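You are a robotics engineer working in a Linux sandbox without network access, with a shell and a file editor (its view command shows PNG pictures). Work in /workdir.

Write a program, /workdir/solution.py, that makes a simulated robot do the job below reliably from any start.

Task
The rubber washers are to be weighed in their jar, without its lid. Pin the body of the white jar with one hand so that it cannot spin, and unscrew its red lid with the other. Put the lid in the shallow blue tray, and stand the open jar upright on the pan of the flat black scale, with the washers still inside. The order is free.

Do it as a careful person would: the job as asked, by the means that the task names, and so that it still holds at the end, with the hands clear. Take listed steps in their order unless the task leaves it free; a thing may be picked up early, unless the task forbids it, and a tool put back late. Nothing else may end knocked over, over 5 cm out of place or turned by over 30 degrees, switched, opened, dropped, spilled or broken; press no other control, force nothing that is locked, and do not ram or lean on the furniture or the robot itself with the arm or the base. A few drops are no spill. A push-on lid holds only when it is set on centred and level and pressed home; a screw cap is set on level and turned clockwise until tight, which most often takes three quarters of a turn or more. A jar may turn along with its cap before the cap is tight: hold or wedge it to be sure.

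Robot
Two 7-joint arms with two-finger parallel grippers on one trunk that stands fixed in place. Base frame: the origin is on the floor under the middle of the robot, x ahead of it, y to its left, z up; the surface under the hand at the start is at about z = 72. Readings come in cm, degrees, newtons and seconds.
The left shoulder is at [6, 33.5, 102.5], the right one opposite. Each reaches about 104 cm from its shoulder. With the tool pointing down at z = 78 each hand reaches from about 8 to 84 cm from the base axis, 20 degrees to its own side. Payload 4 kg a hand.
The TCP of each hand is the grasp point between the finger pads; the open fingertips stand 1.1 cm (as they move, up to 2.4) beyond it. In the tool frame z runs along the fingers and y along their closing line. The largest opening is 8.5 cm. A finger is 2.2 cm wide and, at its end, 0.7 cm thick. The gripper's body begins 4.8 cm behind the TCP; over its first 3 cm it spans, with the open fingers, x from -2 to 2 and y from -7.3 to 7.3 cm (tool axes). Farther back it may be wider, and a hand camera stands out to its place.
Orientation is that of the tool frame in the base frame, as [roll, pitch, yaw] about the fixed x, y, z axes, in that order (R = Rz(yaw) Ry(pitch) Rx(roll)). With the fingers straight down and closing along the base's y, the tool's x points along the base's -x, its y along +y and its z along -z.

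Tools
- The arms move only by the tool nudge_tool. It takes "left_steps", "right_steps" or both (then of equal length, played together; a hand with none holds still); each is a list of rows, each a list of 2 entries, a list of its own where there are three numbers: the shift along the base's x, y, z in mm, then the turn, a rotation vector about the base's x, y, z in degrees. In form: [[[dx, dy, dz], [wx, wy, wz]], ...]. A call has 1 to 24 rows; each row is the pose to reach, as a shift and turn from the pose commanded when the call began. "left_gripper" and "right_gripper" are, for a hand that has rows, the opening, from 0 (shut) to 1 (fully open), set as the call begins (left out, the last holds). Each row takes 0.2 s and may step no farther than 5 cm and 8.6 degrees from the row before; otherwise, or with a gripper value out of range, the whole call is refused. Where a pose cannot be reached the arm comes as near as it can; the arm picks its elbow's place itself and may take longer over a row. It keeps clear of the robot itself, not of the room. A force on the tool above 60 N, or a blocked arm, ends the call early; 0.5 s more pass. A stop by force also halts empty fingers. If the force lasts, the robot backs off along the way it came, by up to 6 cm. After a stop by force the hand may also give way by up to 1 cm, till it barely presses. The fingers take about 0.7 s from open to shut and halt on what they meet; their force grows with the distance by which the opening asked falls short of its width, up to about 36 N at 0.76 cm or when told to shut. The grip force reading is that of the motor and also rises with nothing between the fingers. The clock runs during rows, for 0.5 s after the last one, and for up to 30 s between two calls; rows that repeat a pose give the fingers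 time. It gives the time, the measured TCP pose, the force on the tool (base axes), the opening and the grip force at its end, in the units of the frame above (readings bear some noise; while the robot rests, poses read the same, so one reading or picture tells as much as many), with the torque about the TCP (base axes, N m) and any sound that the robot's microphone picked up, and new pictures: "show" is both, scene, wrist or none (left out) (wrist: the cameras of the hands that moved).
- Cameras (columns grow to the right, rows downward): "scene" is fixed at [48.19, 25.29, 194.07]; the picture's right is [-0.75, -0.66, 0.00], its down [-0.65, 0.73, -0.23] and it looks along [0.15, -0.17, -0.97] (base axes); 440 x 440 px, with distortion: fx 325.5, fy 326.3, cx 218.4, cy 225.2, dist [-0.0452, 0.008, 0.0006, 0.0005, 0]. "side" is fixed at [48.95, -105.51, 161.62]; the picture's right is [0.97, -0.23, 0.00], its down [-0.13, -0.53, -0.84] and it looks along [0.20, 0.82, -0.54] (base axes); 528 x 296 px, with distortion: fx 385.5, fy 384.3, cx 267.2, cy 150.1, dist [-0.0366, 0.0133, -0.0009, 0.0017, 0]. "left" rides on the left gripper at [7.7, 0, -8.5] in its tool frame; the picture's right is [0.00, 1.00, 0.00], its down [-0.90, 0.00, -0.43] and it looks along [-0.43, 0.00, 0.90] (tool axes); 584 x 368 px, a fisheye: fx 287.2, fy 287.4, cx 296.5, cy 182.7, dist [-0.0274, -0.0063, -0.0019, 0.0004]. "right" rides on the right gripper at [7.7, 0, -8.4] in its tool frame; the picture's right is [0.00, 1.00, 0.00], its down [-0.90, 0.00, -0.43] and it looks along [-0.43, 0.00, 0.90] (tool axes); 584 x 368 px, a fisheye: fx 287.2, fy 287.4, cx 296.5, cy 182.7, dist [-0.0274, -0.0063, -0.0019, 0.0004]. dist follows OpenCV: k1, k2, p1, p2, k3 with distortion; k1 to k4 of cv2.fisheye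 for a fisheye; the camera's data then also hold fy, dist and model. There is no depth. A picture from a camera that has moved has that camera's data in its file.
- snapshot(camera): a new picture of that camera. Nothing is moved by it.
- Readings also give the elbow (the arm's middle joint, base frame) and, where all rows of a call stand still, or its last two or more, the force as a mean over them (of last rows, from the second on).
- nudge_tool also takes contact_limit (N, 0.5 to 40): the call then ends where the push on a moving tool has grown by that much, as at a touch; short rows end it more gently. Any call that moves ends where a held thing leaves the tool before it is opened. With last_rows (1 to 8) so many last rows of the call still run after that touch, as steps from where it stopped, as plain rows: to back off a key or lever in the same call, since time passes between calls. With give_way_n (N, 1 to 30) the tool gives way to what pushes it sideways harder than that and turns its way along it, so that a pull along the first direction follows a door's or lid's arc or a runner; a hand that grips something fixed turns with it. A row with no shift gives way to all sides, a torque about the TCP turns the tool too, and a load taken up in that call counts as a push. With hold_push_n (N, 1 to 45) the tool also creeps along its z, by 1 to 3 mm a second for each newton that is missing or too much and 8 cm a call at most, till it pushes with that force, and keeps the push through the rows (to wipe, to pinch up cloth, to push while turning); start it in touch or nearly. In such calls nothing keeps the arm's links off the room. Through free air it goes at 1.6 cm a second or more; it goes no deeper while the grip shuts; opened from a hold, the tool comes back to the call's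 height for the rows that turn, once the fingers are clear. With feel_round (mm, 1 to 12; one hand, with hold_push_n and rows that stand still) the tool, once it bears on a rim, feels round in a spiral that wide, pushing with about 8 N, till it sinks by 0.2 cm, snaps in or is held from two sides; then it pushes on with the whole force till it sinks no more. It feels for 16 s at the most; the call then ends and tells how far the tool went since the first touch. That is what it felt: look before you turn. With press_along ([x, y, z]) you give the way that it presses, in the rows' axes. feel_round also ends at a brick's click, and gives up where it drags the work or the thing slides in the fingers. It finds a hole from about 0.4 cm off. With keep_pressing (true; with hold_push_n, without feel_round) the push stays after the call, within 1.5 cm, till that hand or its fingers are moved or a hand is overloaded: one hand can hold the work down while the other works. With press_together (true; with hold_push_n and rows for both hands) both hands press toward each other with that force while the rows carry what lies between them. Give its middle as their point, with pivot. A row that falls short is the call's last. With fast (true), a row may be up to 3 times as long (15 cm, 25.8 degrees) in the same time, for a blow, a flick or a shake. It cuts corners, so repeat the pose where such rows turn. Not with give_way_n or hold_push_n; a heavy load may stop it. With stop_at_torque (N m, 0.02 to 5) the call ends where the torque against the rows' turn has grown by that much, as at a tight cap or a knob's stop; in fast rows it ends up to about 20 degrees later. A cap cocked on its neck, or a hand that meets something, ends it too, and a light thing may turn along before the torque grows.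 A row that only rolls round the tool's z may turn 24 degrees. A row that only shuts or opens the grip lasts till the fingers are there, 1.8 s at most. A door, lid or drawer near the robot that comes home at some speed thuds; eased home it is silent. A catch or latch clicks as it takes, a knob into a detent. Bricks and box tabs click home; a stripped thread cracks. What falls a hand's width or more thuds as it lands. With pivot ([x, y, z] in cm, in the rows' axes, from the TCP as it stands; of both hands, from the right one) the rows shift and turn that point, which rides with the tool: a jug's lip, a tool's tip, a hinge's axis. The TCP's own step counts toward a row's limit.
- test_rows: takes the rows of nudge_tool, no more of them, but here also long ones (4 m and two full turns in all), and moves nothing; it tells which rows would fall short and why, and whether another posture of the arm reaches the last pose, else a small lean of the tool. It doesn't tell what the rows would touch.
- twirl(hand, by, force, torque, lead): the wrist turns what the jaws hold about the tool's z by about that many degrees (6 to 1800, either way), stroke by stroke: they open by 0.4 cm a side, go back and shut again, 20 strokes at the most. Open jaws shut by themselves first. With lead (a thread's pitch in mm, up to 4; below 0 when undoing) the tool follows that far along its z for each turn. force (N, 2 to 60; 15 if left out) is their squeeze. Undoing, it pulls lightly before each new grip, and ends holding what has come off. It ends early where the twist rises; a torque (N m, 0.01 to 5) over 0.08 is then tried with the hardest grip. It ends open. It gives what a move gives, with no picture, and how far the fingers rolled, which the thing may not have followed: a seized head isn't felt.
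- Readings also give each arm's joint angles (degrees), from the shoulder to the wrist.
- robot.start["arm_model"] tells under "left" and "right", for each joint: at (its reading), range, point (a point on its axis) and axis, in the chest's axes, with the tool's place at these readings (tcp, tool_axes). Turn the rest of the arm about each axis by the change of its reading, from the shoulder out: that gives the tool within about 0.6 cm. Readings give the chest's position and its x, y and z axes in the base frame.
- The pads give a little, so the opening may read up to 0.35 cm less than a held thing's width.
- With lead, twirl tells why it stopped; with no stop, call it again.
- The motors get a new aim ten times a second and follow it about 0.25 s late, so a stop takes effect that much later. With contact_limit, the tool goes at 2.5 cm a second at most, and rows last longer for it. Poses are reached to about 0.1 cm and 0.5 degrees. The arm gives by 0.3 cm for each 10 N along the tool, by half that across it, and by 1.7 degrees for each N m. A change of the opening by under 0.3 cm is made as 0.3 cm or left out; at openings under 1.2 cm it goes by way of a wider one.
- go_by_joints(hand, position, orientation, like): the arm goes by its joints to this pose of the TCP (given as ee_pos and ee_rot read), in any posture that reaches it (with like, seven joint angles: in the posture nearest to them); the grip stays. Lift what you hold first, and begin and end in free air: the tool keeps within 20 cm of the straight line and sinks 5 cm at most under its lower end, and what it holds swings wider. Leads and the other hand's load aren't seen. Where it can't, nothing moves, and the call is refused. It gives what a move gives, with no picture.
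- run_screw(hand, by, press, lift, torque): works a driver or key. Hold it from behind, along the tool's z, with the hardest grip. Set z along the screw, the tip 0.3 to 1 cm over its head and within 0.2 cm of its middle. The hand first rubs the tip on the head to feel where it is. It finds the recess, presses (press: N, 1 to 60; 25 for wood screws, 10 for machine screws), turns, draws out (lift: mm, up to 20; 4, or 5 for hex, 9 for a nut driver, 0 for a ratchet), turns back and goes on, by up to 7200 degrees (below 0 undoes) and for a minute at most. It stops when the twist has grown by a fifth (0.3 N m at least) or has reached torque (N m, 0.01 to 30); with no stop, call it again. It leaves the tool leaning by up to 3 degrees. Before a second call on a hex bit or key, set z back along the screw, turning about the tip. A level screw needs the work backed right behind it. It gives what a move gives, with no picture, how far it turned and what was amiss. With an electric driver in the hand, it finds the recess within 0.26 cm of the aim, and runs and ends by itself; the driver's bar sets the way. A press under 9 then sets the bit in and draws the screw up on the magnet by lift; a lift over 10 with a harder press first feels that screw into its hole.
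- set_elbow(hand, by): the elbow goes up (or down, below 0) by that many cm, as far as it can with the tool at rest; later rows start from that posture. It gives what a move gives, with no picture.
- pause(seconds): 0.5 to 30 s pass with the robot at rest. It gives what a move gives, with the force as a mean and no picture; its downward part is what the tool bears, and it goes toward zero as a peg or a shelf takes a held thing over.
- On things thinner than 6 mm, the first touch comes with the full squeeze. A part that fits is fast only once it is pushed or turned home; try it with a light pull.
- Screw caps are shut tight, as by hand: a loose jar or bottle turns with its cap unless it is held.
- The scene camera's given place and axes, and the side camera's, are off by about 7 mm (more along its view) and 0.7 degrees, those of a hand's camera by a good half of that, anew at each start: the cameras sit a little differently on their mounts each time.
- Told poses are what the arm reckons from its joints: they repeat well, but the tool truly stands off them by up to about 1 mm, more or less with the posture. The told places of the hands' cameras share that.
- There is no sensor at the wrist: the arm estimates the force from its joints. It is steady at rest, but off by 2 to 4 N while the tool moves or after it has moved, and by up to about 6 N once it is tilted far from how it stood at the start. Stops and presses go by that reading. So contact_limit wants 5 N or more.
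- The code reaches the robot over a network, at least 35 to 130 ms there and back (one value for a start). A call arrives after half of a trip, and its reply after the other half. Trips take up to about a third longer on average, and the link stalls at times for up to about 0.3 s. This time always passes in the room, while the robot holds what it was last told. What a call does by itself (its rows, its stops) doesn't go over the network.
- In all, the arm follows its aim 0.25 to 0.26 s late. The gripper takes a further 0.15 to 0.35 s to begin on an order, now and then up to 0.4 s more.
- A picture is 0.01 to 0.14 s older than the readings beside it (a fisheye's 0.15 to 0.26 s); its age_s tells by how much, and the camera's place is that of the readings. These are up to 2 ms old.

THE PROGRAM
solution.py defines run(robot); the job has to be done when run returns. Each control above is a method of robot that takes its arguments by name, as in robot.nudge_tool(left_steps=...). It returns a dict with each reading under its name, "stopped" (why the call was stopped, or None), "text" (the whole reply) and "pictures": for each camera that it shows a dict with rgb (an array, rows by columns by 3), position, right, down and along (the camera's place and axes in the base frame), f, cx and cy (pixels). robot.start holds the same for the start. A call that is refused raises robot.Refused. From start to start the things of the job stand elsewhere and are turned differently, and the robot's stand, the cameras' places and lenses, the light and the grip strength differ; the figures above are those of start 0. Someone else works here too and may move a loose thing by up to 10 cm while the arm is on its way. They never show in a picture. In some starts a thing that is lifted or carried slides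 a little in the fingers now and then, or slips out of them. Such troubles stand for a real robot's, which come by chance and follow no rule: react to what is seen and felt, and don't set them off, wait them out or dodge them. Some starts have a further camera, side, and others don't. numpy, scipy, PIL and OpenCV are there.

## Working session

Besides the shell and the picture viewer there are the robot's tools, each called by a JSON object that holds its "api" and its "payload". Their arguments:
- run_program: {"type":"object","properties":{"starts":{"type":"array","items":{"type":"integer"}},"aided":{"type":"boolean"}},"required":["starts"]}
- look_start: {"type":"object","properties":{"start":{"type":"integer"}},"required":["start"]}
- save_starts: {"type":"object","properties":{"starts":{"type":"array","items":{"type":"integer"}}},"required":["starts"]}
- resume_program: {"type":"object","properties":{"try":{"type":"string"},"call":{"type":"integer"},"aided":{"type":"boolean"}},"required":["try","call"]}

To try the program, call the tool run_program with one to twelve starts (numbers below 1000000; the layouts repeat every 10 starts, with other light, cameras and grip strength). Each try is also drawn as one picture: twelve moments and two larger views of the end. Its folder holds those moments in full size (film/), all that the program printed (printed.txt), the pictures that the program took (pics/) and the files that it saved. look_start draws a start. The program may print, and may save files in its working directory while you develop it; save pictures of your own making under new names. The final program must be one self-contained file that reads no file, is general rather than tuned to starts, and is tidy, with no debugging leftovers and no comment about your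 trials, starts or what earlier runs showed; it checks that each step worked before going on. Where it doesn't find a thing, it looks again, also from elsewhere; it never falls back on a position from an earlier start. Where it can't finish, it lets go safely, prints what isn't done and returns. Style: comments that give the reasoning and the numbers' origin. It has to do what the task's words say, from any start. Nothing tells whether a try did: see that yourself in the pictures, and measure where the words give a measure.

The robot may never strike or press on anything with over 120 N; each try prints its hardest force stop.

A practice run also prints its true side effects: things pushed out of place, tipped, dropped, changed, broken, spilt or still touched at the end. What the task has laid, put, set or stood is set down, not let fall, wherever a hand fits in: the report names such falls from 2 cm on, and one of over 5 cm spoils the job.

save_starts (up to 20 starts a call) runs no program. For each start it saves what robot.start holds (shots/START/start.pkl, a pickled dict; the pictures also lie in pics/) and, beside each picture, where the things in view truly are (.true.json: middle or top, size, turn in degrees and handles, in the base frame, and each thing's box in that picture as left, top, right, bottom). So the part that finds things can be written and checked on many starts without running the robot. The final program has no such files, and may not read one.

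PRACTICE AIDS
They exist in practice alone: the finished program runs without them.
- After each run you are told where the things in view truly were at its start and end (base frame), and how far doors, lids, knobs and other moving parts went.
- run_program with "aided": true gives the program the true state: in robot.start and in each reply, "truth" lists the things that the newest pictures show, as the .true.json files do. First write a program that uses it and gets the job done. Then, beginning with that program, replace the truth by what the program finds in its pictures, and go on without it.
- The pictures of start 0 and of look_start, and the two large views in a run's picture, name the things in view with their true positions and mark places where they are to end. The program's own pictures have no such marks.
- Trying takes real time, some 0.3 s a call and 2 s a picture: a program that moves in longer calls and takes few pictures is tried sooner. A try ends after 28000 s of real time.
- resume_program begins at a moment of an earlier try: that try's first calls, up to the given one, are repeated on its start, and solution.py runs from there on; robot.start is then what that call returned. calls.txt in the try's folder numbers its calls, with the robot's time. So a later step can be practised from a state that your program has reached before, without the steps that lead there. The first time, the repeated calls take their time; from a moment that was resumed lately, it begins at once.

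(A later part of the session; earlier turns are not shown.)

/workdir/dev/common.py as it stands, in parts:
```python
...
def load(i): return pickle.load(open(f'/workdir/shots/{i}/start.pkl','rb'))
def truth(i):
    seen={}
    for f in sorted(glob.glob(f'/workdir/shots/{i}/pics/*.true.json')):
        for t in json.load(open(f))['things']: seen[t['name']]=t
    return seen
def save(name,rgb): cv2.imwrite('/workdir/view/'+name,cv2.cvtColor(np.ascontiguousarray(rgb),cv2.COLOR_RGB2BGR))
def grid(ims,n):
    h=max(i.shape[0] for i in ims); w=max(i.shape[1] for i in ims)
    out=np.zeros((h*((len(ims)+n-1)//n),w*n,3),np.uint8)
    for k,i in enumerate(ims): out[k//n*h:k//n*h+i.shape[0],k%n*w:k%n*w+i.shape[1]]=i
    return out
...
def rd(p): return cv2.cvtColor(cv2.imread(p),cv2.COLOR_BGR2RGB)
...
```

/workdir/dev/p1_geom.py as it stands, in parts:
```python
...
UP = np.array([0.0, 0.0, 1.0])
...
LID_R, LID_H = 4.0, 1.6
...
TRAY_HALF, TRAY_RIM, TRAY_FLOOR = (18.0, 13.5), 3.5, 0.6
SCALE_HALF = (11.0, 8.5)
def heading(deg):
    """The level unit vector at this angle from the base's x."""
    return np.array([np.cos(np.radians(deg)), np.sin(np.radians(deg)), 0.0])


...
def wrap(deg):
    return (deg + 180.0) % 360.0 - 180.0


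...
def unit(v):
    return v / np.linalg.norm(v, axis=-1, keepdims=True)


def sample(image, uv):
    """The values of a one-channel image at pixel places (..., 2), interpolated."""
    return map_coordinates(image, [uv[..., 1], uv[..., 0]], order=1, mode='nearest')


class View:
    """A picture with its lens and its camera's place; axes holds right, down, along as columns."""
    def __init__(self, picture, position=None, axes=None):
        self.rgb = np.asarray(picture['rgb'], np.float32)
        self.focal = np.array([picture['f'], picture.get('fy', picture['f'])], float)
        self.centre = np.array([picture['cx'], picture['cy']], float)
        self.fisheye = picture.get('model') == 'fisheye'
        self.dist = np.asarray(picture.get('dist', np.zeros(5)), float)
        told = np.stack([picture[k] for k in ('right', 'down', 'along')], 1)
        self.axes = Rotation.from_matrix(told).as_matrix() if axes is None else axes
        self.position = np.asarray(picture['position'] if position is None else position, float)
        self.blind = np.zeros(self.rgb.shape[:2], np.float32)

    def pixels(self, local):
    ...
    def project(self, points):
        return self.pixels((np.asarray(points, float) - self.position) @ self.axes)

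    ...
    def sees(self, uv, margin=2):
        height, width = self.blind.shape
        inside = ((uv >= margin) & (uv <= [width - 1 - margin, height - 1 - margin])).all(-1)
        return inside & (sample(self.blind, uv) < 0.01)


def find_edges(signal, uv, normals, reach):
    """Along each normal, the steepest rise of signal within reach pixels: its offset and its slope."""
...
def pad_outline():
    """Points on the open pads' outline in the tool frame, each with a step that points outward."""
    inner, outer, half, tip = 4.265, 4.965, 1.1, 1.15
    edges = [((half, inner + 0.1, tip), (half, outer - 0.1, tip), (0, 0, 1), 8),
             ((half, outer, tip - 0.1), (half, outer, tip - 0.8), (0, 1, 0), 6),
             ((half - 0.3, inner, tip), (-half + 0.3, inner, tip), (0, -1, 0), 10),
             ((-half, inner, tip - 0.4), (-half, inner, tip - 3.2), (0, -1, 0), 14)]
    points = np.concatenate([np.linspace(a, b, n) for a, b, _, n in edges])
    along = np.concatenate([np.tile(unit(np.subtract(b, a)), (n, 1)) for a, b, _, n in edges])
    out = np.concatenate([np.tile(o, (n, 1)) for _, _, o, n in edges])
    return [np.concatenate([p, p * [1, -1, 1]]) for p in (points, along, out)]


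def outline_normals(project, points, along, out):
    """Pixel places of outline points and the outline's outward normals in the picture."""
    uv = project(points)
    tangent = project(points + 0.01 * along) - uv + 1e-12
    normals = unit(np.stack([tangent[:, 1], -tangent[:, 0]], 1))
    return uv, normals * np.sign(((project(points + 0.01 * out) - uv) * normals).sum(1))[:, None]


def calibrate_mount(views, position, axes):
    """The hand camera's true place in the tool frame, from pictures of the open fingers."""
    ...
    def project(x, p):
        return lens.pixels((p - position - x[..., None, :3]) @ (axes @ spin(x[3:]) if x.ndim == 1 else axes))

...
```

```bash
cd /workdir/dev; python3 - <<'E'
s=open('p1_geom.py').read()
a=s.index("    inner, outer, half, tip = 4.265"); b=s.index("    points = np.concatenate([np.linspace")
s=s[:a]+"""    edges = [((1.1, 4.365, 0.85), (1.1, 4.8, 0.88), (0, 0, 1), 8),
             ((1.1, 4.9, 0.7), (1.1, 4.945, 0.35), (0, 1, 0), 5),
             ((0.7, 4.275, 1.15), (-0.8, 4.275, 1.15), (0, -1, 0), 10),
             ((-1.1, 4.305, 0.6), (-1.1, 4.305, -2.05), (0, -1, 0), 14)]
"""+s[b:]
open('p1_geom.py','w').write(s)
E
cat > p2_find.py <<'E'


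class Plan:
    """A level grid of the base frame, onto which pictures are laid as seen from straight above."""

    def __init__(self, low, high, z, cell):
        self.cell, self.z = cell, z
        self.low = np.asarray(low, float)[:2]
        x, y = (np.arange(a, b + cell / 2, cell) for a, b in zip(self.low, high))
        self.points = np.stack(np.meshgrid(x, y, [z], indexing='ij'), -1)[:, :, 0]

    def lay(self, view):
        """The picture's colours on the grid, and which cells the camera sees."""
        uv = view.project(self.points).astype(np.float32)
        return cv2.remap(view.rgb, uv[..., 0], uv[..., 1], cv2.INTER_LINEAR), view.sees(uv)

    def offsets(self, radius, yaw=0.0):
        """The cells round a template's middle, in axes turned by yaw."""
        steps = np.arange(-int(radius / self.cell), int(radius / self.cell) + 1) * self.cell
        x, y = np.meshgrid(steps, steps, indexing='ij')
        c, s, _ = heading(yaw)
        return c * x + s * y, c * y - s * x


def mean_under(image, template):
    """At each cell, the image's mean under a template (a mask) centred there."""
    kernel = template.astype(np.float32)
    return cv2.filter2D(image.astype(np.float32), -1, kernel / kernel.sum(), borderType=cv2.BORDER_CONSTANT)


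def peak(score):
    return np.unravel_index(score.argmax(), score.shape)


def is_red(rgb):
    r, g, b = np.moveaxis(rgb, -1, 0)
    return (r - g > 0.2 * r + 8) & (g - b < 0.25 * (r - g))


def is_blue(rgb):
    r, g, b = np.moveaxis(rgb, -1, 0)
    return b - r > 0.24 * b + 5


def spot_lid(view, z):
    """Where on the level z the picture best shows a lone red disc of the lid's size, and how well (0 to 1)."""
    plan = Plan(*BENCH, z, 0.4)
    rgb, seen = plan.lay(view)
    red = is_red(rgb) & seen
    radius = np.hypot(*plan.offsets(7))
    score = mean_under(red, radius < LID_R - 0.5) - 1.5 * mean_under(red, (radius > LID_R + 1.5) & (radius < 7))
    score = cv2.GaussianBlur(score, (0, 0), 1.5)
    return plan.points[peak(score)], float(score.max())


def rim_points(centre, axis, radius, count=72):
    """Points round a circle, with the directions along it and outward."""
    first = unit(np.cross([0.0, 1.0, 0.0], axis))
    angles = np.linspace(0, 2 * np.pi, count, endpoint=False)[:, None]
    out = np.cos(angles) * first + np.sin(angles) * np.cross(axis, first)
    return centre + radius * out, np.cross(axis, out), out


def fit_outline(view, signal, outline, x, spread, reaches, strong):
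    """Adjust the numbers x till outline(x) lies on edges where the signal rises outward."""
    guess = x = np.asarray(x, float)
    for reach in reaches:
        uv, normals = outline_normals(view.project, *outline(x, x))
        offset, slope = find_edges(signal, uv, normals, reach)
        seen = view.sees(uv) & view.sees(uv + offset[:, None] * normals)
        weight = seen * np.clip(slope / strong, 0, 1)
        scale, base = max(0.5, reach / 6), x

        def misses(y):
            return ((view.project(outline(y, base)[0]) - uv) * normals).sum(1) - offset

        def misfit(y):
            return np.r_[weight * scale * np.arcsinh(misses(y) / scale), 0.5 * (y - guess) / spread]
        x = least_squares(misfit, x, loss='soft_l1', f_scale=scale, max_nfev=15).x
    agree = seen & (np.abs(misses(x)) < 1.2) & (slope > 0.4 * strong)
    return x, float(agree.mean()), float(seen.mean())


def axis_of(x):
    return unit(np.array([x[3], x[4], 1.0]))


def fit_lid(view, top, height_spread=1.0, tilt_spread=1e-3):
    """The middle of the lid's top and its axis, from its red outline; with the share of the outline that fits."""
    def outline(x, base):
        axis = axis_of(x)
        points, along, out = rim_points(x[:3], axis, LID_R)
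        wall = ((view.position - rim_points(base[:3], axis_of(base), LID_R)[0]) * out).sum(1) > 0
        return points - np.where(wall[:, None], LID_H * axis, LID_BEVEL * (out + axis)), along, out

    radius_px = view.focal[0] * LID_R / np.linalg.norm(view.position - top)
    reaches = [max(2.5, share * radius_px) for share in (0.3, 0.15, 0.06, 0.03)]
    smooth = cv2.GaussianBlur(view.rgb, (0, 0), 0.7)
    x, agree, _ = fit_outline(view, smooth[..., 1] - smooth[..., 0], outline, np.r_[top, 0, 0],
                              [3, 3, height_spread, tilt_spread, tilt_spread], reaches, 10.0)
    return x[:3], axis_of(x), agree


def box_outline(x, half, corner):
    """Points along the straight sides of a level rectangle x = (middle, yaw), with directions along and outward."""
    points, along, out = [], [], []
    for side in range(4):
        normal, tangent = heading(x[3] + 90 * side), heading(x[3] + 90 * side + 90)
        length = half[(side + 1) % 2] - corner
        steps = np.linspace(-length, length, 24)[:, None]
        points.append(x[:3] + half[side % 2] * normal + steps * tangent)
        along.append(np.tile(tangent, (24, 1)))
        out.append(np.tile(normal, (24, 1)))
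    return [np.concatenate(p) for p in (points, along, out)]


def spot_tray(view, table):
    """The middle and yaw of the tray-sized rectangle that best holds the picture's blue, and how well (0 to 1)."""
    plan = Plan(*BENCH, table + TRAY_RIM, 0.7)
    rgb, seen = plan.lay(view)
    blue = is_blue(rgb) & seen
    best = (-1.0, None)
    for yaw in range(0, 180, 4):
        a, b = plan.offsets(26, yaw)
        outside = np.maximum(np.abs(a) - TRAY_HALF[0], np.abs(b) - TRAY_HALF[1])
        band = (outside < 0) & (outside > -3)
        score = (0.4 * mean_under(blue, outside < 0) + 0.6 * mean_under(blue, band)
                 - mean_under(blue, (outside > 0) & (outside < 3)))
        best = max(best, (float(score.max()), np.r_[plan.points[peak(score)], yaw]), key=lambda p: p[0])
    return best[1], best[0]


def fit_tray(view, tray):
    """The tray's rim (middle, yaw) from its blue outline; with the share of the outline that fits."""
    def outline(x, base):
        points, along, out = box_outline(x, TRAY_HALF, 1.0)
        wall = ((view.position - box_outline(base, TRAY_HALF, 1.0)[0]) * out).sum(1) > 0
        return points - wall[:, None] * TRAY_RIM * UP, along, out

    cm = view.focal[0] / np.linalg.norm(view.position - tray[:3])
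    smooth = cv2.GaussianBlur(view.rgb, (0, 0), 0.8)
    signal = (smooth[..., 0] - smooth[..., 2]) / (smooth[..., 2] + 30)
    return fit_outline(view, signal, outline, tray, [2, 2, 0.05, 5], [max(2.5, r * cm) for r in (2, 1, 0.4)], 0.04)[:2]


def log_brightness(rgb):
    return np.log(rgb.mean(-1) + 15)


def spot_scale(view, z):
    """The middle and yaw (toward the display) of the dark slab with a lit display on the level z, and how well it shows."""
    plan = Plan(*BENCH, z, 0.5)
    rgb, seen = plan.lay(view)
    light = log_brightness(rgb)
    usual = np.median(light[seen])
    dark = np.clip((usual - light) / 0.7, 0, 1) * seen
    lit = np.clip((light - cv2.erode(light, np.ones((9, 9)))) / 0.9, 0, 1) * (rgb[..., 1] >= rgb[..., 0] - 4) * seen
    best = (-1.0, None)
    for yaw in range(0, 360, 6):
        a, b = plan.offsets(16, yaw)
        outside = np.maximum(np.abs(a) - SCALE_HALF[0], np.abs(b) - SCALE_HALF[1])
        off_display = np.maximum(np.abs(a - DISPLAY_AT) - DISPLAY_HALF[0], np.abs(b) - DISPLAY_HALF[1])
        slab = mean_under(dark, (outside < -0.5) & (off_display > 0.5)) - 0.7 * mean_under(dark, (outside > 0) & (outside < 2))
        display = mean_under(lit, off_display < 0) - mean_under(lit, (off_display > 0.7) & (off_display < 2) & (outside < -0.5))
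        score = np.sqrt(np.maximum(slab, 0) * np.maximum(display, 0))
        best = max(best, (float(score.max()), np.r_[plan.points[peak(score)], yaw]), key=lambda p: p[0])
    return best[1], best[0]
E
sed -i 's/^SCALE_HALF = .*/SCALE_HALF = (11.0, 8.5)\nDISPLAY_AT, DISPLAY_HALF = 8.3, (1.4, 3.2)\nLID_BEVEL = 0.05\nBENCH = (20.0, -70.0), (110.0, 80.0)/' p1_geom.py
cat > lib.py <<'E'
exec(open('/workdir/dev/p1_geom.py').read()+open('/workdir/dev/p2_find.py').read())
def wrist(s,h):
    c=s['pictures'][h]; v=View(c)
    R=Rotation.from_euler('xyz',s[h+'_ee_rot'],degrees=True).as_matrix(); p=np.array(s[h+'_ee_pos'])
    pos,ax=calibrate_mount([v],(v.position-p)@R,R.T@v.axes)[:2]
    return View(c,p+R@pos,R@ax)
E
cat > t_sc.py <<'E'
from common import *
from lib import *
ims=[]
for i,c in[(1,'right'),(4,'right'),(6,'right'),(4,'scene'),(7,'scene'),(12,'scene'),(4,'side'),(9,'side')]:
    s=load(i); v=wrist(s,c) if c=='right' else View(s['pictures'][c])
    p=np.array(truth(i)['kitchen scale pan']['top'])-[1.8,0,0]
    pl=Plan(p-15,p+15,83.8,.07); im=pl.lay(v)[0].astype(np.uint8); im=(255*(im/255.)**0.7).astype(np.uint8)
    f=lambda a,b:(int((b+15)/.07),int((a+15)/.07))
    cv2.rectangle(im,f(-11,-8.5),f(11,8.5),(255,0,0),1); cv2.rectangle(im,f(-8.3-1.4,-3.2),f(-8.3+1.4,3.2),(255,0,0),1)
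    ims.append(im)
save('s.png',grid(ims,4))
E
python3 t_sc.py
```

```text
(no output)
```

View /workdir/view/s.png

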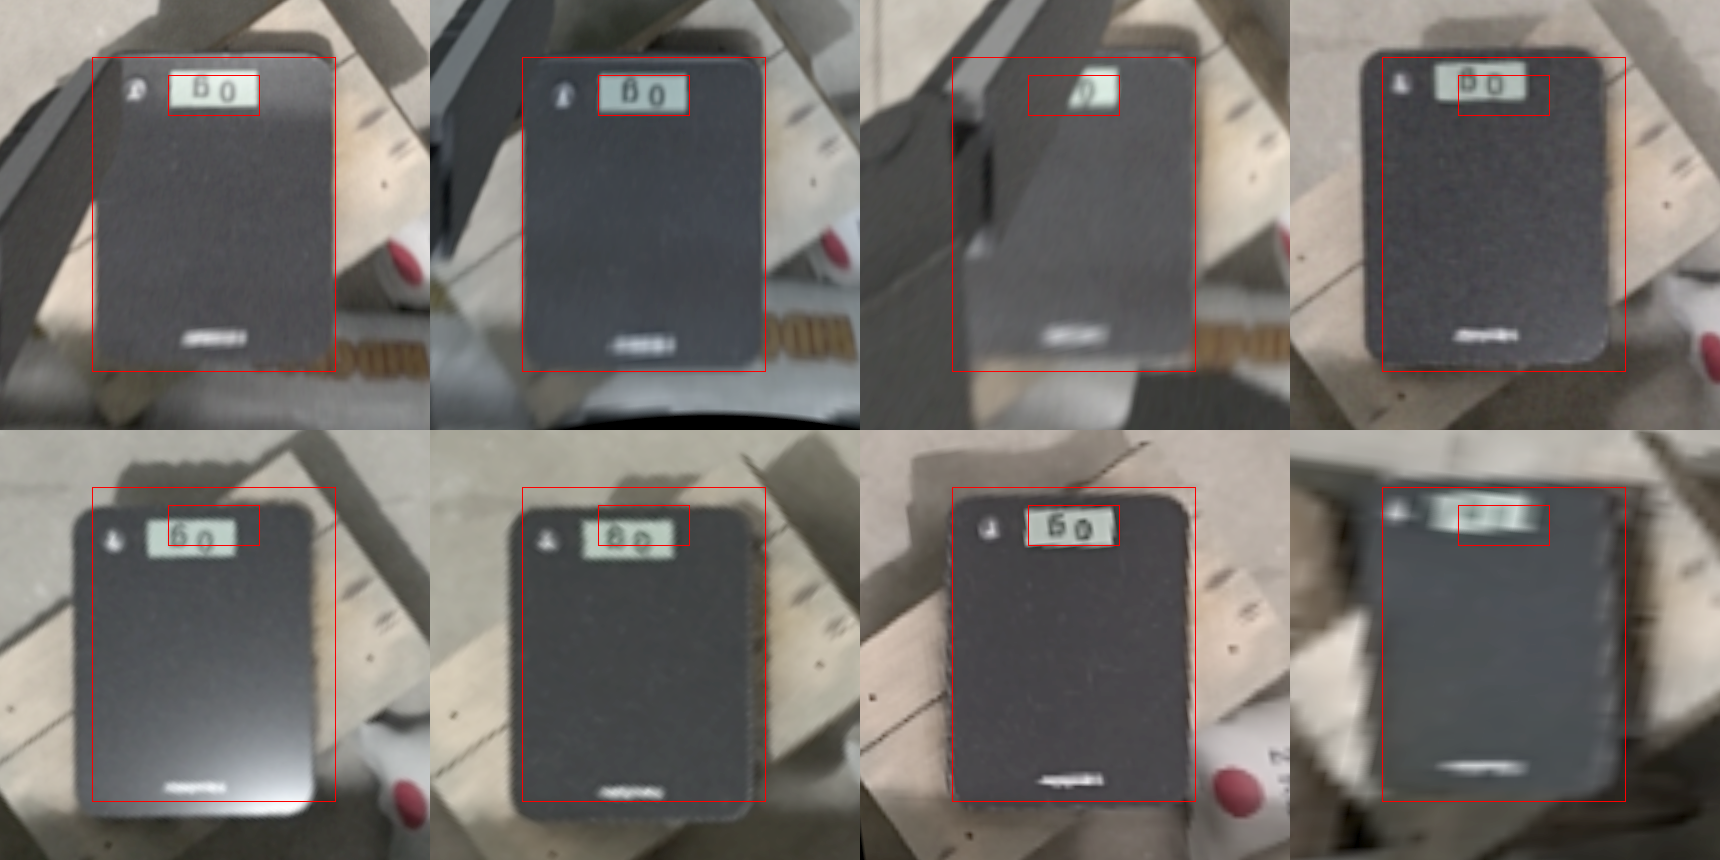

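{"api": "save_starts", "payload": {"starts": [20,21,22,23,24,25,26,27,28,29,30,31,32,33,34,35,36,37,38,39]}}

```text
shots/20: start.pkl, pics/000_scene.true.json, pics/000_right.true.json, pics/000_left.true.json, pics/000_side.true.json
shots/21: start.pkl, pics/000_scene.true.json, pics/000_right.true.json, pics/000_left.true.json, pics/000_side.true.json
shots/22: start.pkl, pics/000_scene.true.json, pics/000_right.true.json, pics/000_left.true.json, pics/000_side.true.json
shots/23: start.pkl, pics/000_scene.true.json, pics/000_right.true.json, pics/000_left.true.json, pics/000_side.true.json
shots/24: start.pkl, pics/000_scene.true.json, pics/000_right.true.json, pics/000_left.true.json, pics/000_side.true.json
shots/25: start.pkl, pics/000_scene.true.json, pics/000_right.true.json, pics/000_left.true.json, pics/000_side.true.json
shots/26: start.pkl, pics/000_scene.true.json, pics/000_right.true.json, pics/000_left.true.json, pics/000_side.true.json
shots/27: start.pkl, pics/000_scene.true.json, pics/000_right.true.json, pics/000_left.true.json, pics/000_side.true.json
shots/28: start.pkl, pics/000_scene.true.json, pics/000_right.true.json, pics/000_left.true.json, pics/000_side.true.json
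shots/29: start.pkl, pics/000_scene.true.json, pics/000_right.true.json, pics/000_left.true.json, pics/000_side.true.json
shots/30: start.pkl, pics/000_scene.true.json, pics/000_right.true.json, pics/000_left.true.json, pics/000_side.true.json
shots/31: start.pkl, pics/000_scene.true.json, pics/000_right.true.json, pics/000_left.true.json, pics/000_side.true.json
shots/32: start.pkl, pics/000_scene.true.json, pics/000_right.true.json, pics/000_left.true.json, pics/000_side.true.json
shots/33: start.pkl, pics/000_scene.true.json, pics/000_right.true.json, pics/000_left.true.json, pics/000_side.true.json
shots/34: start.pkl, pics/000_scene.true.json, pics/000_right.true.json, pics/000_left.true.json, pics/000_side.true.json
shots/35: start.pkl, pics/000_scene.true.json, pics/000_right.true.json, pics/000_left.true.json, pics/000_side.true.json
shots/36: start.pkl, pics/000_scene.true.json, pics/000_right.true.json, pics/000_left.true.json, pics/000_side.true.json
shots/37: start.pkl, pics/000_scene.true.json, pics/000_right.true.json, pics/000_left.true.json, pics/000_side.true.json
shots/38: start.pkl, pics/000_scene.true.json, pics/000_right.true.json, pics/000_left.true.json, pics/000_side.true.json
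shots/39: start.pkl, pics/000_scene.true.json, pics/000_right.true.json, pics/000_left.true.json, pics/000_side.true.json
```

```bash
cd /workdir/dev; sed -i 's/^DISPLAY_AT, DISPLAY_HALF = .*/DISPLAY_AT, DISPLAY_HALF = 8.5, (1.35, 3.15)\nSCALE_H, SCALE_TOP = 1.8, 11.8/' p1_geom.py
cat >> p2_find.py <<'E'


def fit_scale(view, scale, height_spread):
    """The scale's top (middle, yaw) from its dark outline and its display; with the share of them that fits."""
    def outline(x, base):
        points, along, out = box_outline(x, SCALE_HALF, 2.5)
        wall = ((view.position - box_outline(base, SCALE_HALF, 2.5)[0]) * out).sum(1) > 0
        lit, lit_along, lit_out = (p[::2] for p in box_outline(x + np.r_[DISPLAY_AT * heading(x[3]), 0], DISPLAY_HALF, 0.3))
        return np.r_[points - wall[:, None] * 0.5 * SCALE_H * UP, lit], np.r_[along, lit_along], np.r_[out, -lit_out]

    cm = view.focal[0] / np.linalg.norm(view.position - scale[:3])
    signal = log_brightness(cv2.GaussianBlur(view.rgb, (0, 0), 0.7))
    return fit_outline(view, signal, outline, scale, [2, 2, height_spread, 5], [max(2.0, r * cm) for r in (1.2, 0.8, 0.4)], 0.1)[:2]
E
cat > t_find.py <<'E'
from common import *
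from lib import *
import sys,time
for i in range(int(sys.argv[1]),int(sys.argv[2])):
    s=load(i); T=truth(i); L=np.array(T['washer jar lid']['centre'])+[0,0,.8]; S=np.array(T['kitchen scale pan']['top'])-[1.8,0,0]; Y=T['stock tray']
    out=f'{i:2d}'
    for c in('scene','side','left','right'):
        if c not in s['pictures']: continue
        v=wrist(s,c) if c in('left','right') else View(s['pictures'][c])
        p,q=spot_lid(v,79.8); p[2]=80.3; l,ax,ag=fit_lid(v,p,.05)
        out+=f' |{c[:2]} L {q:.2f} {ag:.2f} {np.linalg.norm(l-L):4.1f}'
        if c!='right':
            t,q=spot_tray(v,72); t,ag=fit_tray(v,t); out+=f' T {q:.2f} {ag:.2f} {np.linalg.norm(t[:2]-Y["centre"][:2]):4.1f} {wrap(2*(t[3]-Y["yaw"]))/2:3.0f}'
        if c!='left':
            t,q=spot_scale(v,83.8); t,ag=fit_scale(v,t,.05); out+=f' S {q:.2f} {ag:.2f} {np.linalg.norm(t[:3]-S):4.1f} {wrap(t[3]-180):3.0f}'
    print(out,flush=True)
E
time (python3 t_find.py 0 20 > /tmp/a & python3 t_find.py 20 40 > /tmp/b; wait); cat /tmp/a /tmp/b
```

```text
 0 |sc L 0.92 0.90  0.5 T 0.76 0.75  0.8  -1 S 0.75 0.77  1.5   2 |si L 0.97 0.72  0.3 T 0.55 0.73  0.7   0 S 0.64 0.63  0.8  -3 |le L 0.53 0.15  1.7 T 0.65 0.71  0.4  -0 |ri L 0.75 0.58  0.4 S 0.66 0.15 51.2  86
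 1 |sc L 0.98 1.00  0.3 T 0.90 1.00  0.6  -1 S 0.78 0.78  0.6   1 |si L 0.98 1.00  1.0 T 0.77 0.61  0.7   1 S 0.85 0.92  1.3   0 |le L 0.96 0.99  0.3 T 0.84 0.89  0.4   0 |ri L 0.98 0.90  0.3 S 0.58 0.21 72.5 -35
 2 |sc L 0.97 1.00  1.8 T 0.84 0.83  2.0  -0 S 0.70 0.74  1.8   1 |si L 0.98 0.78  0.4 T 0.73 0.76  0.6  -0 S 0.76 0.73  0.6   1 |le L 0.54 0.64  0.2 T 0.82 0.95  0.3  -1 |ri L 0.93 0.71  0.2 S 0.66 0.22 74.8 -44
 3 |sc L 0.97 1.00  0.7 T 0.86 1.00  0.9  -0 S 0.77 0.76  0.5   1 |si L 0.97 0.58  0.7 T 0.69 0.74  0.7  -1 S 0.80 0.83  0.8   2 |le L 0.97 0.82  0.1 T 0.70 0.86  0.6  -0 |ri L 0.79 0.51  0.8 S 0.75 0.82  1.6   1
 4 |sc L 0.98 1.00  1.9 T 0.85 1.00  2.0   1 S 0.77 0.86  1.6   1 |si L 0.98 1.00  0.3 T 0.78 0.97  0.6   1 S 0.72 0.95  0.5   0 |le L 0.98 0.96  0.2 T 0.76 0.89  0.1   1 |ri L 0.97 0.97  0.2 S 0.67 0.82  0.5   0
 5 |sc L 0.98 1.00  1.5 T 0.83 1.00  1.2  -0 S 0.74 0.81  1.1   0 |si L 0.97 0.72  1.2 T 0.82 0.98  1.1   0 S 0.74 0.83  1.0   1 |le L 0.97 1.00  0.1 T 0.78 0.89  0.2   0 |ri L 0.84 0.75  0.2 S 0.69 0.77  0.5   0
 6 |sc L 0.98 1.00  1.7 T 0.82 1.00  2.6   1 S 0.79 0.74  1.1   2 |si L 0.98 0.72  0.5 T 0.77 0.83  0.7   1 S 0.75 0.88  1.0   2 |le L 0.98 0.99  0.4 T 0.78 0.90  0.4   1 |ri L 0.92 0.62  0.2 S 0.64 0.24 52.7  86
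 7 |sc L 0.97 1.00  2.1 T 0.86 0.89  1.5   0 S 0.64 0.76  1.8   1 |si L 0.98 0.92  0.6 T 0.80 1.00  0.3  -0 S 0.58 0.46 21.5 103 |le L 0.42 0.68  0.1 T 0.79 0.91  0.3   0 |ri L 0.77 0.58  0.1 S 0.66 0.34 55.4 -95
 8 |sc L 0.98 1.00  0.7 T 0.88 1.00  1.2  -0 S 0.75 0.83  0.8   0 |si L 0.98 0.67  0.5 T 0.73 0.81  0.7  -0 S 0.76 0.76  1.2   3 |le L 0.97 1.00  0.2 T 0.81 0.91  0.3  -0 |ri L 0.98 0.93  0.4 S 0.73 0.83  0.6  -0
 9 |sc L 0.98 1.00  1.5 T 0.86 1.00  1.6  -0 S 0.76 0.76  1.4   1 |si L 0.95 0.58  1.0 T 0.77 1.00  0.4  -0 S 0.68 0.75  1.2   1 |le L 0.70 0.69  0.2 T 0.64 0.80  0.4   0 |ri L 0.98 0.85  0.1 S 0.63 0.79  0.6   0
10 |sc L 0.98 1.00  1.2 T 0.85 1.00  0.5   0 S 0.74 0.75  1.7   1 |si L 0.98 0.82  0.4 T 0.58 0.99  1.6   1 S 0.70 0.68  0.3  -1 |le L 0.57 0.11  2.1 T 0.70 0.84  0.4  -0 |ri L 0.84 0.58  0.2 S 0.70 0.24 51.9  90
11 |sc L 0.97 1.00  0.3 T 0.77 0.85  0.6   0 S 0.77 0.82  0.9   2 |si L 0.98 0.75  0.4 T 0.64 0.59  0.2   0 S 0.77 0.76  0.5   3 |le L 0.98 1.00  0.1 T 0.80 0.85  0.2   0 |ri L 0.97 0.75  0.3 S 0.63 0.74  0.4  -0
12 |sc L 0.98 1.00  1.4 T 0.80 0.89  0.9   0 S 0.77 0.81  1.5   1 |si L 0.98 0.78  1.1 T 0.72 0.76  1.2  -0 S 0.77 0.73  1.0   2 |le L 0.97 1.00  0.1 T 0.80 0.83  0.2  -0 |ri L 0.94 0.71  0.3 S 0.59 0.16 32.1 -73
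13 |sc L 0.98 1.00  1.7 T 0.84 1.00  1.6   0 S 0.70 0.72  1.5   1 |si L 0.98 0.96  0.6 T 0.67 1.00  1.3   0 S 0.77 0.90  0.6  -1 |le L 0.96 0.83  0.2 T 0.84 1.00  0.3  -0 |ri L 0.49 0.08  2.8 S 0.70 0.86  1.1   0
14 |sc L 0.98 1.00  1.7 T 0.89 0.99  1.6   1 S 0.77 0.76  1.4   2 |si L 0.97 0.71  0.7 T 0.81 1.00  0.6   1 S 0.57 0.40 11.2 111 |le L 0.92 0.78  0.2 T 0.72 0.64  0.2   0 |ri L 0.93 0.64  0.2 S 0.66 0.64  0.6   2
15 |sc L 0.98 1.00  1.0 T 0.86 0.96  1.3  -0 S 0.75 0.76  0.7   1 |si L 0.98 1.00  0.7 T 0.78 0.60  0.7   0 S 0.90 0.95  0.9  -0 |le L 0.80 0.78  0.2 T 0.76 0.88  0.4   0 |ri L 0.90 0.60  0.2 S 0.64 0.14 56.8  94
16 |sc L 0.98 1.00  1.8 T 0.85 1.00  1.4   0 S 0.73 0.73  1.7   1 |si L 0.97 0.72  0.9 T 0.73 0.77  0.3   1 S 0.67 0.72  1.9   3 |le L 0.64 0.75  0.2 T 0.73 0.77  0.4   1 |ri L 0.98 0.86  0.2 S 0.64 0.28 37.7 -93
17 |sc L 0.98 1.00  0.3 T 0.84 1.00  1.0  -1 S 0.78 0.83  0.4  -0 |si L 0.98 1.00  0.6 T 0.76 0.54  0.8  -0 S 0.77 0.82  0.7  -1 |le L 0.76 0.72  0.1 T 0.80 0.91  0.2   0 |ri L 0.84 0.50  0.3 S 0.70 0.60  0.1  -1
18 |sc L 0.98 1.00  0.6 T 0.87 0.98  0.7   0 S 0.77 0.78  0.5   1 |si L 0.97 0.82  3.0 T 0.58 0.98  4.2   1 S 0.72 0.67  1.8  -1 |le L 0.83 0.75  0.1 T 0.72 0.89  0.7  -0 |ri L 0.78 0.60  0.1 S 0.70 0.74  0.3  -0
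19 |sc L 0.98 1.00  1.4 T 0.85 0.97  1.5   1 S 0.73 0.76  1.8   2 |si L 0.98 1.00  1.1 T 0.71 0.96  1.1   0 S 0.88 1.00  0.8  -0 |le L 0.96 1.00  0.2 T 0.71 0.77  0.5   0 |ri L 0.59 0.49  0.4 S 0.68 0.33 35.1 -103
20 |sc L 0.98 1.00  1.6 T 0.83 1.00  1.0   0 S 0.77 0.80  1.7   1 |si L 0.98 1.00  0.7 T 0.73 0.75  1.5   1 S 0.78 0.81  0.6   1 |le L 0.84 0.69  0.3 T 0.63 0.84  0.7   0 |ri L 0.69 0.47  0.3 S 0.76 0.69  0.6  -0
21 |sc L 0.98 1.00  1.0 T 0.87 0.96  0.6  -0 S 0.78 0.83  0.8   2 |si L 0.97 0.74  0.9 T 0.75 0.75  1.1   0 S 0.72 0.75  1.1   3 |le L 0.95 0.92  0.2 T 0.77 0.88  0.4   0 |ri L 0.98 0.93  0.3 S 0.62 0.72  0.7   0
22 |sc L 0.98 1.00  0.1 T 0.87 1.00  0.2  -1 S 0.78 0.80  0.3   0 |si L 0.96 0.60  0.9 T 0.72 0.69  0.6  -0 S 0.77 0.81  1.4   3 |le L 0.59 0.76  0.3 T 0.82 0.95  0.3  -0 |ri L 0.95 0.81  0.2 S 0.62 0.19 70.4 102
23 |sc L 0.98 1.00  1.5 T 0.86 1.00  1.9   0 S 0.75 0.81  1.1   1 |si L 0.97 0.58  0.3 T 0.78 0.84  0.8  -0 S 0.66 0.74  1.2   3 |le L 0.36 0.35 21.8 T 0.77 0.92  0.3   0 |ri L 0.47 0.62  0.2 S 0.72 0.71  0.8   0
24 |sc L 0.97 1.00  2.4 T 0.89 1.00  2.5  -0 S 0.70 0.78  2.3   1 |si L 0.98 1.00  0.6 T 0.71 1.00  1.3  -0 S 0.84 0.82  0.3   0 |le L 0.82 0.64  0.5 T 0.71 0.64  0.3  -0 |ri L 0.88 0.69  0.1 S 0.62 0.16 50.0 171
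25 |sc L 0.97 1.00  0.8 T 0.86 1.00  1.2  -0 S 0.78 0.69  1.2   1 |si L 0.96 0.76  2.7 T 0.51 0.99  3.6   0 S 0.77 0.83  1.8  -2 |le L 0.97 1.00  0.1 T 0.79 0.90  0.1   0 |ri L 0.68 0.65  0.3 S 0.70 0.81  0.4  -0
26 |sc L 0.97 1.00  0.9 T 0.84 1.00  1.1   1 S 0.79 0.86  0.5   1 |si L 0.97 0.71  1.3 T 0.66 0.50  1.8   0 S 0.76 0.76  1.1   1 |le L 0.97 0.99  0.1 T 0.74 0.89  0.1   1 |ri L 0.98 0.89  0.1 S 0.61 0.19 91.8 111
27 |sc L 0.97 1.00  1.4 T 0.75 0.55  1.3  -1 S 0.57 0.24 101.3 176 |si L 0.98 0.78  1.1 T 0.80 0.76  0.7   0 S 0.82 0.70  1.1   3 |le L 0.98 1.00  0.3 T 0.84 0.95  0.3   0 |ri L 0.98 0.88  0.3 S 0.66 0.75  0.4   0
28 |sc L 0.97 1.00  0.6 T 0.90 1.00  1.4   0 S 0.77 0.76  1.1   1 |si L 0.97 0.86  0.6 T 0.56 1.00  0.4   0 S 0.73 0.88  0.8  -2 |le L 0.69 0.75  0.3 T 0.73 0.82  0.6   0 |ri L 0.80 0.65  0.3 S 0.67 0.27 29.3 -97
29 |sc L 0.98 1.00  1.2 T 0.82 0.94  1.1   1 S 0.77 0.76  1.1   2 |si L 0.97 0.90  1.7 T 0.80 0.53  3.4   0 S 0.83 0.77  1.4  -1 |le L 0.97 1.00  0.2 T 0.77 0.90  0.1  -0 |ri L 0.97 0.89  0.2 S 0.63 0.19 64.0 -44
30 |sc L 0.98 1.00  0.4 T 0.84 1.00  1.0  -0 S 0.75 0.90  0.2   0 |si L 0.98 0.99  0.5 T 0.75 0.54  0.8  -0 S 0.83 0.75  0.4   1 |le L 0.16 0.28 22.6 T 0.70 0.89  0.5  -0 |ri L 0.95 0.81  0.1 S 0.73 0.67  0.8  -0
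31 |sc L 0.98 1.00  1.8 T 0.85 1.00  1.9  -0 S 0.77 0.86  1.8  -0 |si L 0.96 0.76  0.6 T 0.64 0.53  0.9   0 S 0.76 0.67  0.5   3 |le L 0.88 0.82  0.1 T 0.78 0.74  0.3   0 |ri L 0.98 0.93  0.3 S 0.74 0.81  0.6  -0
32 |sc L 0.98 1.00  1.4 T 0.73 0.66  1.5  -1 S 0.67 0.82  1.8   0 |si L 0.98 1.00  0.8 T 0.78 1.00  1.1  -0 S 0.74 0.72  0.9   2 |le L 0.98 0.99  0.3 T 0.83 0.89  0.3  -1 |ri L 0.81 0.71  0.1 S 0.61 0.27 71.6 -56
33 |sc L 0.98 1.00  2.3 T 0.82 0.93  2.1  -1 S 0.76 0.72  2.3   2 |si L 0.98 1.00  0.7 T 0.83 1.00  0.9  -0 S 0.82 0.80  0.4   1 |le L 0.36 0.19 19.6 T 0.74 0.91  0.3  -0 |ri L 0.98 0.94  0.4 S 0.59 0.19 84.5  87
34 |sc L 0.98 1.00  0.6 T 0.85 1.00  0.5   0 S 0.75 0.78  0.5   1 |si L 0.98 1.00  0.5 T 0.79 1.00  1.1   1 S 0.78 0.81  0.7   1 |le L 0.94 0.99  0.1 T 0.73 0.79  0.2   0 |ri L 0.58 0.56  0.3 S 0.69 0.85  0.5   0
35 |sc L 0.98 1.00  1.5 T 0.88 1.00  2.1   1 S 0.71 0.83  1.2   2 |si L 0.97 0.61  0.9 T 0.85 0.98  0.8   0 S 0.67 0.89  2.0   2 |le L 0.57 0.75  0.2 T 0.75 0.86  0.4   0 |ri L 0.76 0.67  0.2 S 0.66 0.17 53.0  89
36 |sc L 0.98 1.00  0.4 T 0.86 0.93  0.8  -0 S 0.78 0.78  0.6   1 |si L 0.98 1.00  1.0 T 0.73 1.00  2.3   1 S 0.82 0.86  0.7   1 |le L 0.96 1.00  0.2 T 0.73 0.84  0.3   1 |ri L 0.97 0.82  0.1 S 0.59 0.27 65.4 -66
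37 |sc L 0.98 1.00  1.4 T 0.85 0.99  1.2   0 S 0.75 0.77  1.5   1 |si L 0.97 1.00  0.1 T 0.72 1.00  1.5  -0 S 0.76 0.79  0.2   1 |le L 0.77 0.64  0.2 T 0.80 0.92  0.3   0 |ri L 0.79 0.68  0.3 S 0.69 0.20 32.8 174
38 |sc L 0.98 1.00  2.1 T 0.85 1.00  1.3   1 S 0.76 0.80  2.2   2 |si L 0.98 1.00  1.3 T 0.87 1.00  0.4   0 S 0.74 0.94  0.3   1 |le L 0.98 0.97  0.3 T 0.78 0.85  0.6  -0 |ri L 0.98 0.99  0.2 S 0.64 0.26 62.7  97
39 |sc L 0.98 1.00  2.1 T 0.89 1.00  2.3   0 S 0.63 0.75  2.3   1 |si L 0.95 0.83  0.9 T 0.67 0.91  1.9   0 S 0.72 0.72  0.7  -2 |le L 0.90 0.83  0.6 T 0.70 0.68  0.3   0 |ri L 0.67 0.61  0.2 S 0.58 0.22 87.1 100
real	1m38.939s
user	3m2.177s
sys	0m3.919s
```

```bash
cd /workdir/dev; ls ../runs/004_start4/pics | grep png | tail -5; python3 -c "
from common import *
import glob
f=sorted(glob.glob('../runs/004_start4/pics/*.png'))
r=[x for x in f if 'right' in x][-1]; l=[x for x in f if 'left' in x][-1]
save('s.png',grid([rd(r),rd(l),load(27)['pictures']['scene']['rgb']],3))"
```

```text
063_right.png
065_right.png
066_left.png
066_scene.png
067_right.png
```

View /workdir/view/s.png

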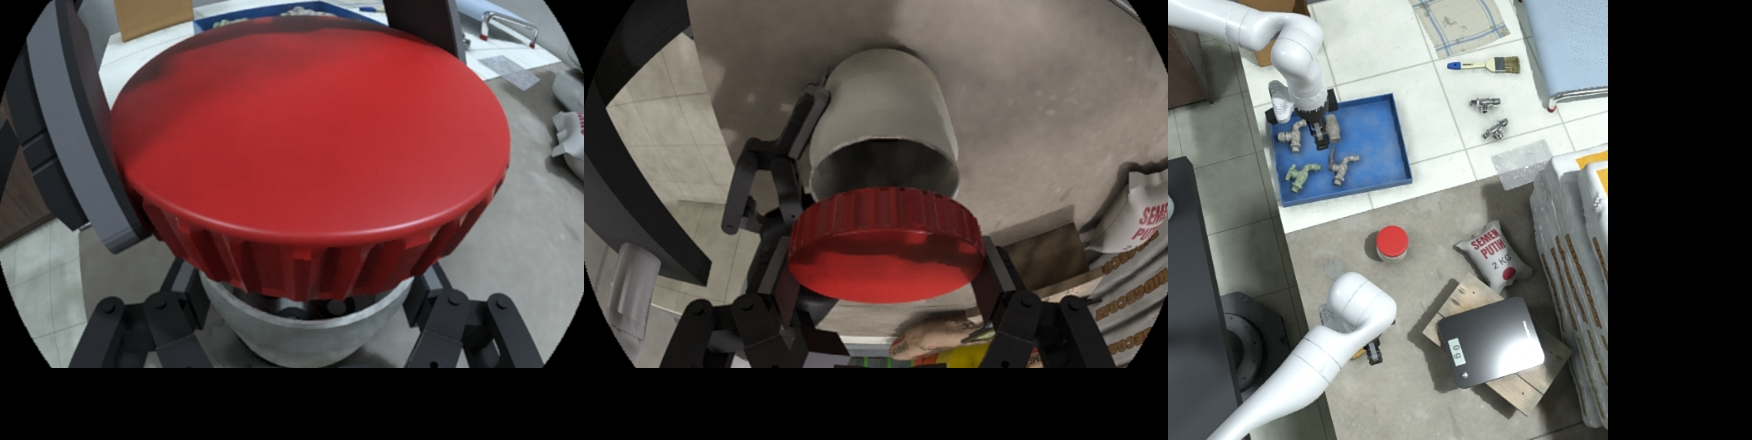

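```bash
cd /workdir/dev; python3 - <<'E'
s=open('p1_geom.py').read()
s=s.replace("        self.blind = np.zeros(self.rgb.shape[:2], np.float32)\n","")
s=s.replace("""        height, width = self.blind.shape
        inside = ((uv >= margin) & (uv <= [width - 1 - margin, height - 1 - margin])).all(-1)
        return inside & (sample(self.blind, uv) < 0.01)
""","""        height, width = self.rgb.shape[:2]
        return ((uv >= margin) & (uv <= [width - 1 - margin, height - 1 - margin])).all(-1)
""")
open('p1_geom.py','w').write(s)
s=open('p2_find.py').read()
s=s.replace("""    best = (-1.0, None)
    for yaw in range(0, 360, 6):""","""    scores = []
    for yaw in range(0, 360, 6):""")
s=s.replace("""        score = np.sqrt(np.maximum(slab, 0) * np.maximum(display, 0))
        best = max(best, (float(score.max()), np.r_[plan.points[peak(score)], yaw]), key=lambda p: p[0])
    return best[1], best[0]
""","""        scores.append(np.maximum(slab, 0) * np.maximum(display, 0))
    scores, guesses = np.array(scores), []
    for _ in range(6):
        k, i, j = peak(scores)
        guesses.append(np.r_[plan.points[i, j], 6 * k])
        scores[np.arange(k - 4, k + 5) % len(scores), max(i - 8, 0):i + 9, max(j - 8, 0):j + 9] = 0
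    return guesses
""")
s+='''

def in_tray(tray, points):
    """How far points lie inside the tray's rim (below 0: outside)."""
    offset = np.asarray(points)[..., :3] - tray[:3]
    return np.minimum(TRAY_HALF[0] - np.abs(offset @ heading(tray[3])), TRAY_HALF[1] - np.abs(offset @ heading(tray[3] + 90)))


def tray_room(views, tray):
    """A plan of the tray's floor, and at each cell the distance to the nearest wall or thing in the tray."""
    plan = Plan(tray[:2] - 24, tray[:2] + 24, tray[2] - TRAY_RIM + TRAY_FLOOR, 0.25)
    bare = np.zeros(plan.points.shape[:2], bool)
    for view in views:
        rgb, seen = plan.lay(view)
        bare |= is_blue(cv2.GaussianBlur(rgb, (0, 0), 1.0)) & seen
    bare = cv2.medianBlur(bare.astype(np.uint8), 3) & (in_tray(tray, plan.points) > 0.3)
    return plan, cv2.distanceTransform(bare.astype(np.uint8), cv2.DIST_L2, 5) * plan.cell


def clutter(views, plan):
    """How strongly each cell of the plan shows sharp edges, which things have and bare table and soft shadows lack."""
    maps = []
    for view in views:
        rgb, seen = plan.lay(view)
        light = np.log(rgb + 15)
        detail = np.abs(cv2.GaussianBlur(light, (0, 0), 0.7) - cv2.GaussianBlur(light, (0, 0), 1.6)).max(2)
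        maps.append(np.where(seen, cv2.dilate(detail, np.ones((5, 5))), np.nan))
    return np.nan_to_num(np.ma.median(np.ma.masked_invalid(maps), 0).filled(1.0))
'''
open('p2_find.py','w').write(s)
E
cat > t_map.py <<'E'
from common import *
from lib import *
ims=[];im2=[]
for i in(0,1,2,3,7,11,14,27,32,36):
    s=load(i); V=[View(s['pictures']['scene']),wrist(s,'left'),wrist(s,'right')]
    pl=Plan((30,-35),(80,25),72.5,.4); c=clutter(V,pl)
    ims.append(cv2.resize(cv2.applyColorMap(np.clip(c/.2*255,0,255).astype(np.uint8),cv2.COLORMAP_JET)[...,::-1],None,fx=2.2,fy=2.2))
    t=fit_tray(V[1],spot_tray(V[1],72)[0])[0]; pl,room=tray_room([V[1]],t)
    im=pl.lay(V[1])[0].astype(np.uint8); im[room==0]//=2; im[room==0,0]+=90; k=peak(room); cv2.circle(im,(int(k[1]),int(k[0])),int(room.max()/.25),(255,255,0),1)
    cv2.putText(im,f'{i} {room.max():.1f}',(2,12),0,.4,(255,255,255),1); im2.append(cv2.resize(im,(332,332)))
save('s.png',np.vstack([grid(ims,5)[:,:1660],grid(im2,5)]))
E
python3 t_map.py
```

```text
(no output)
```

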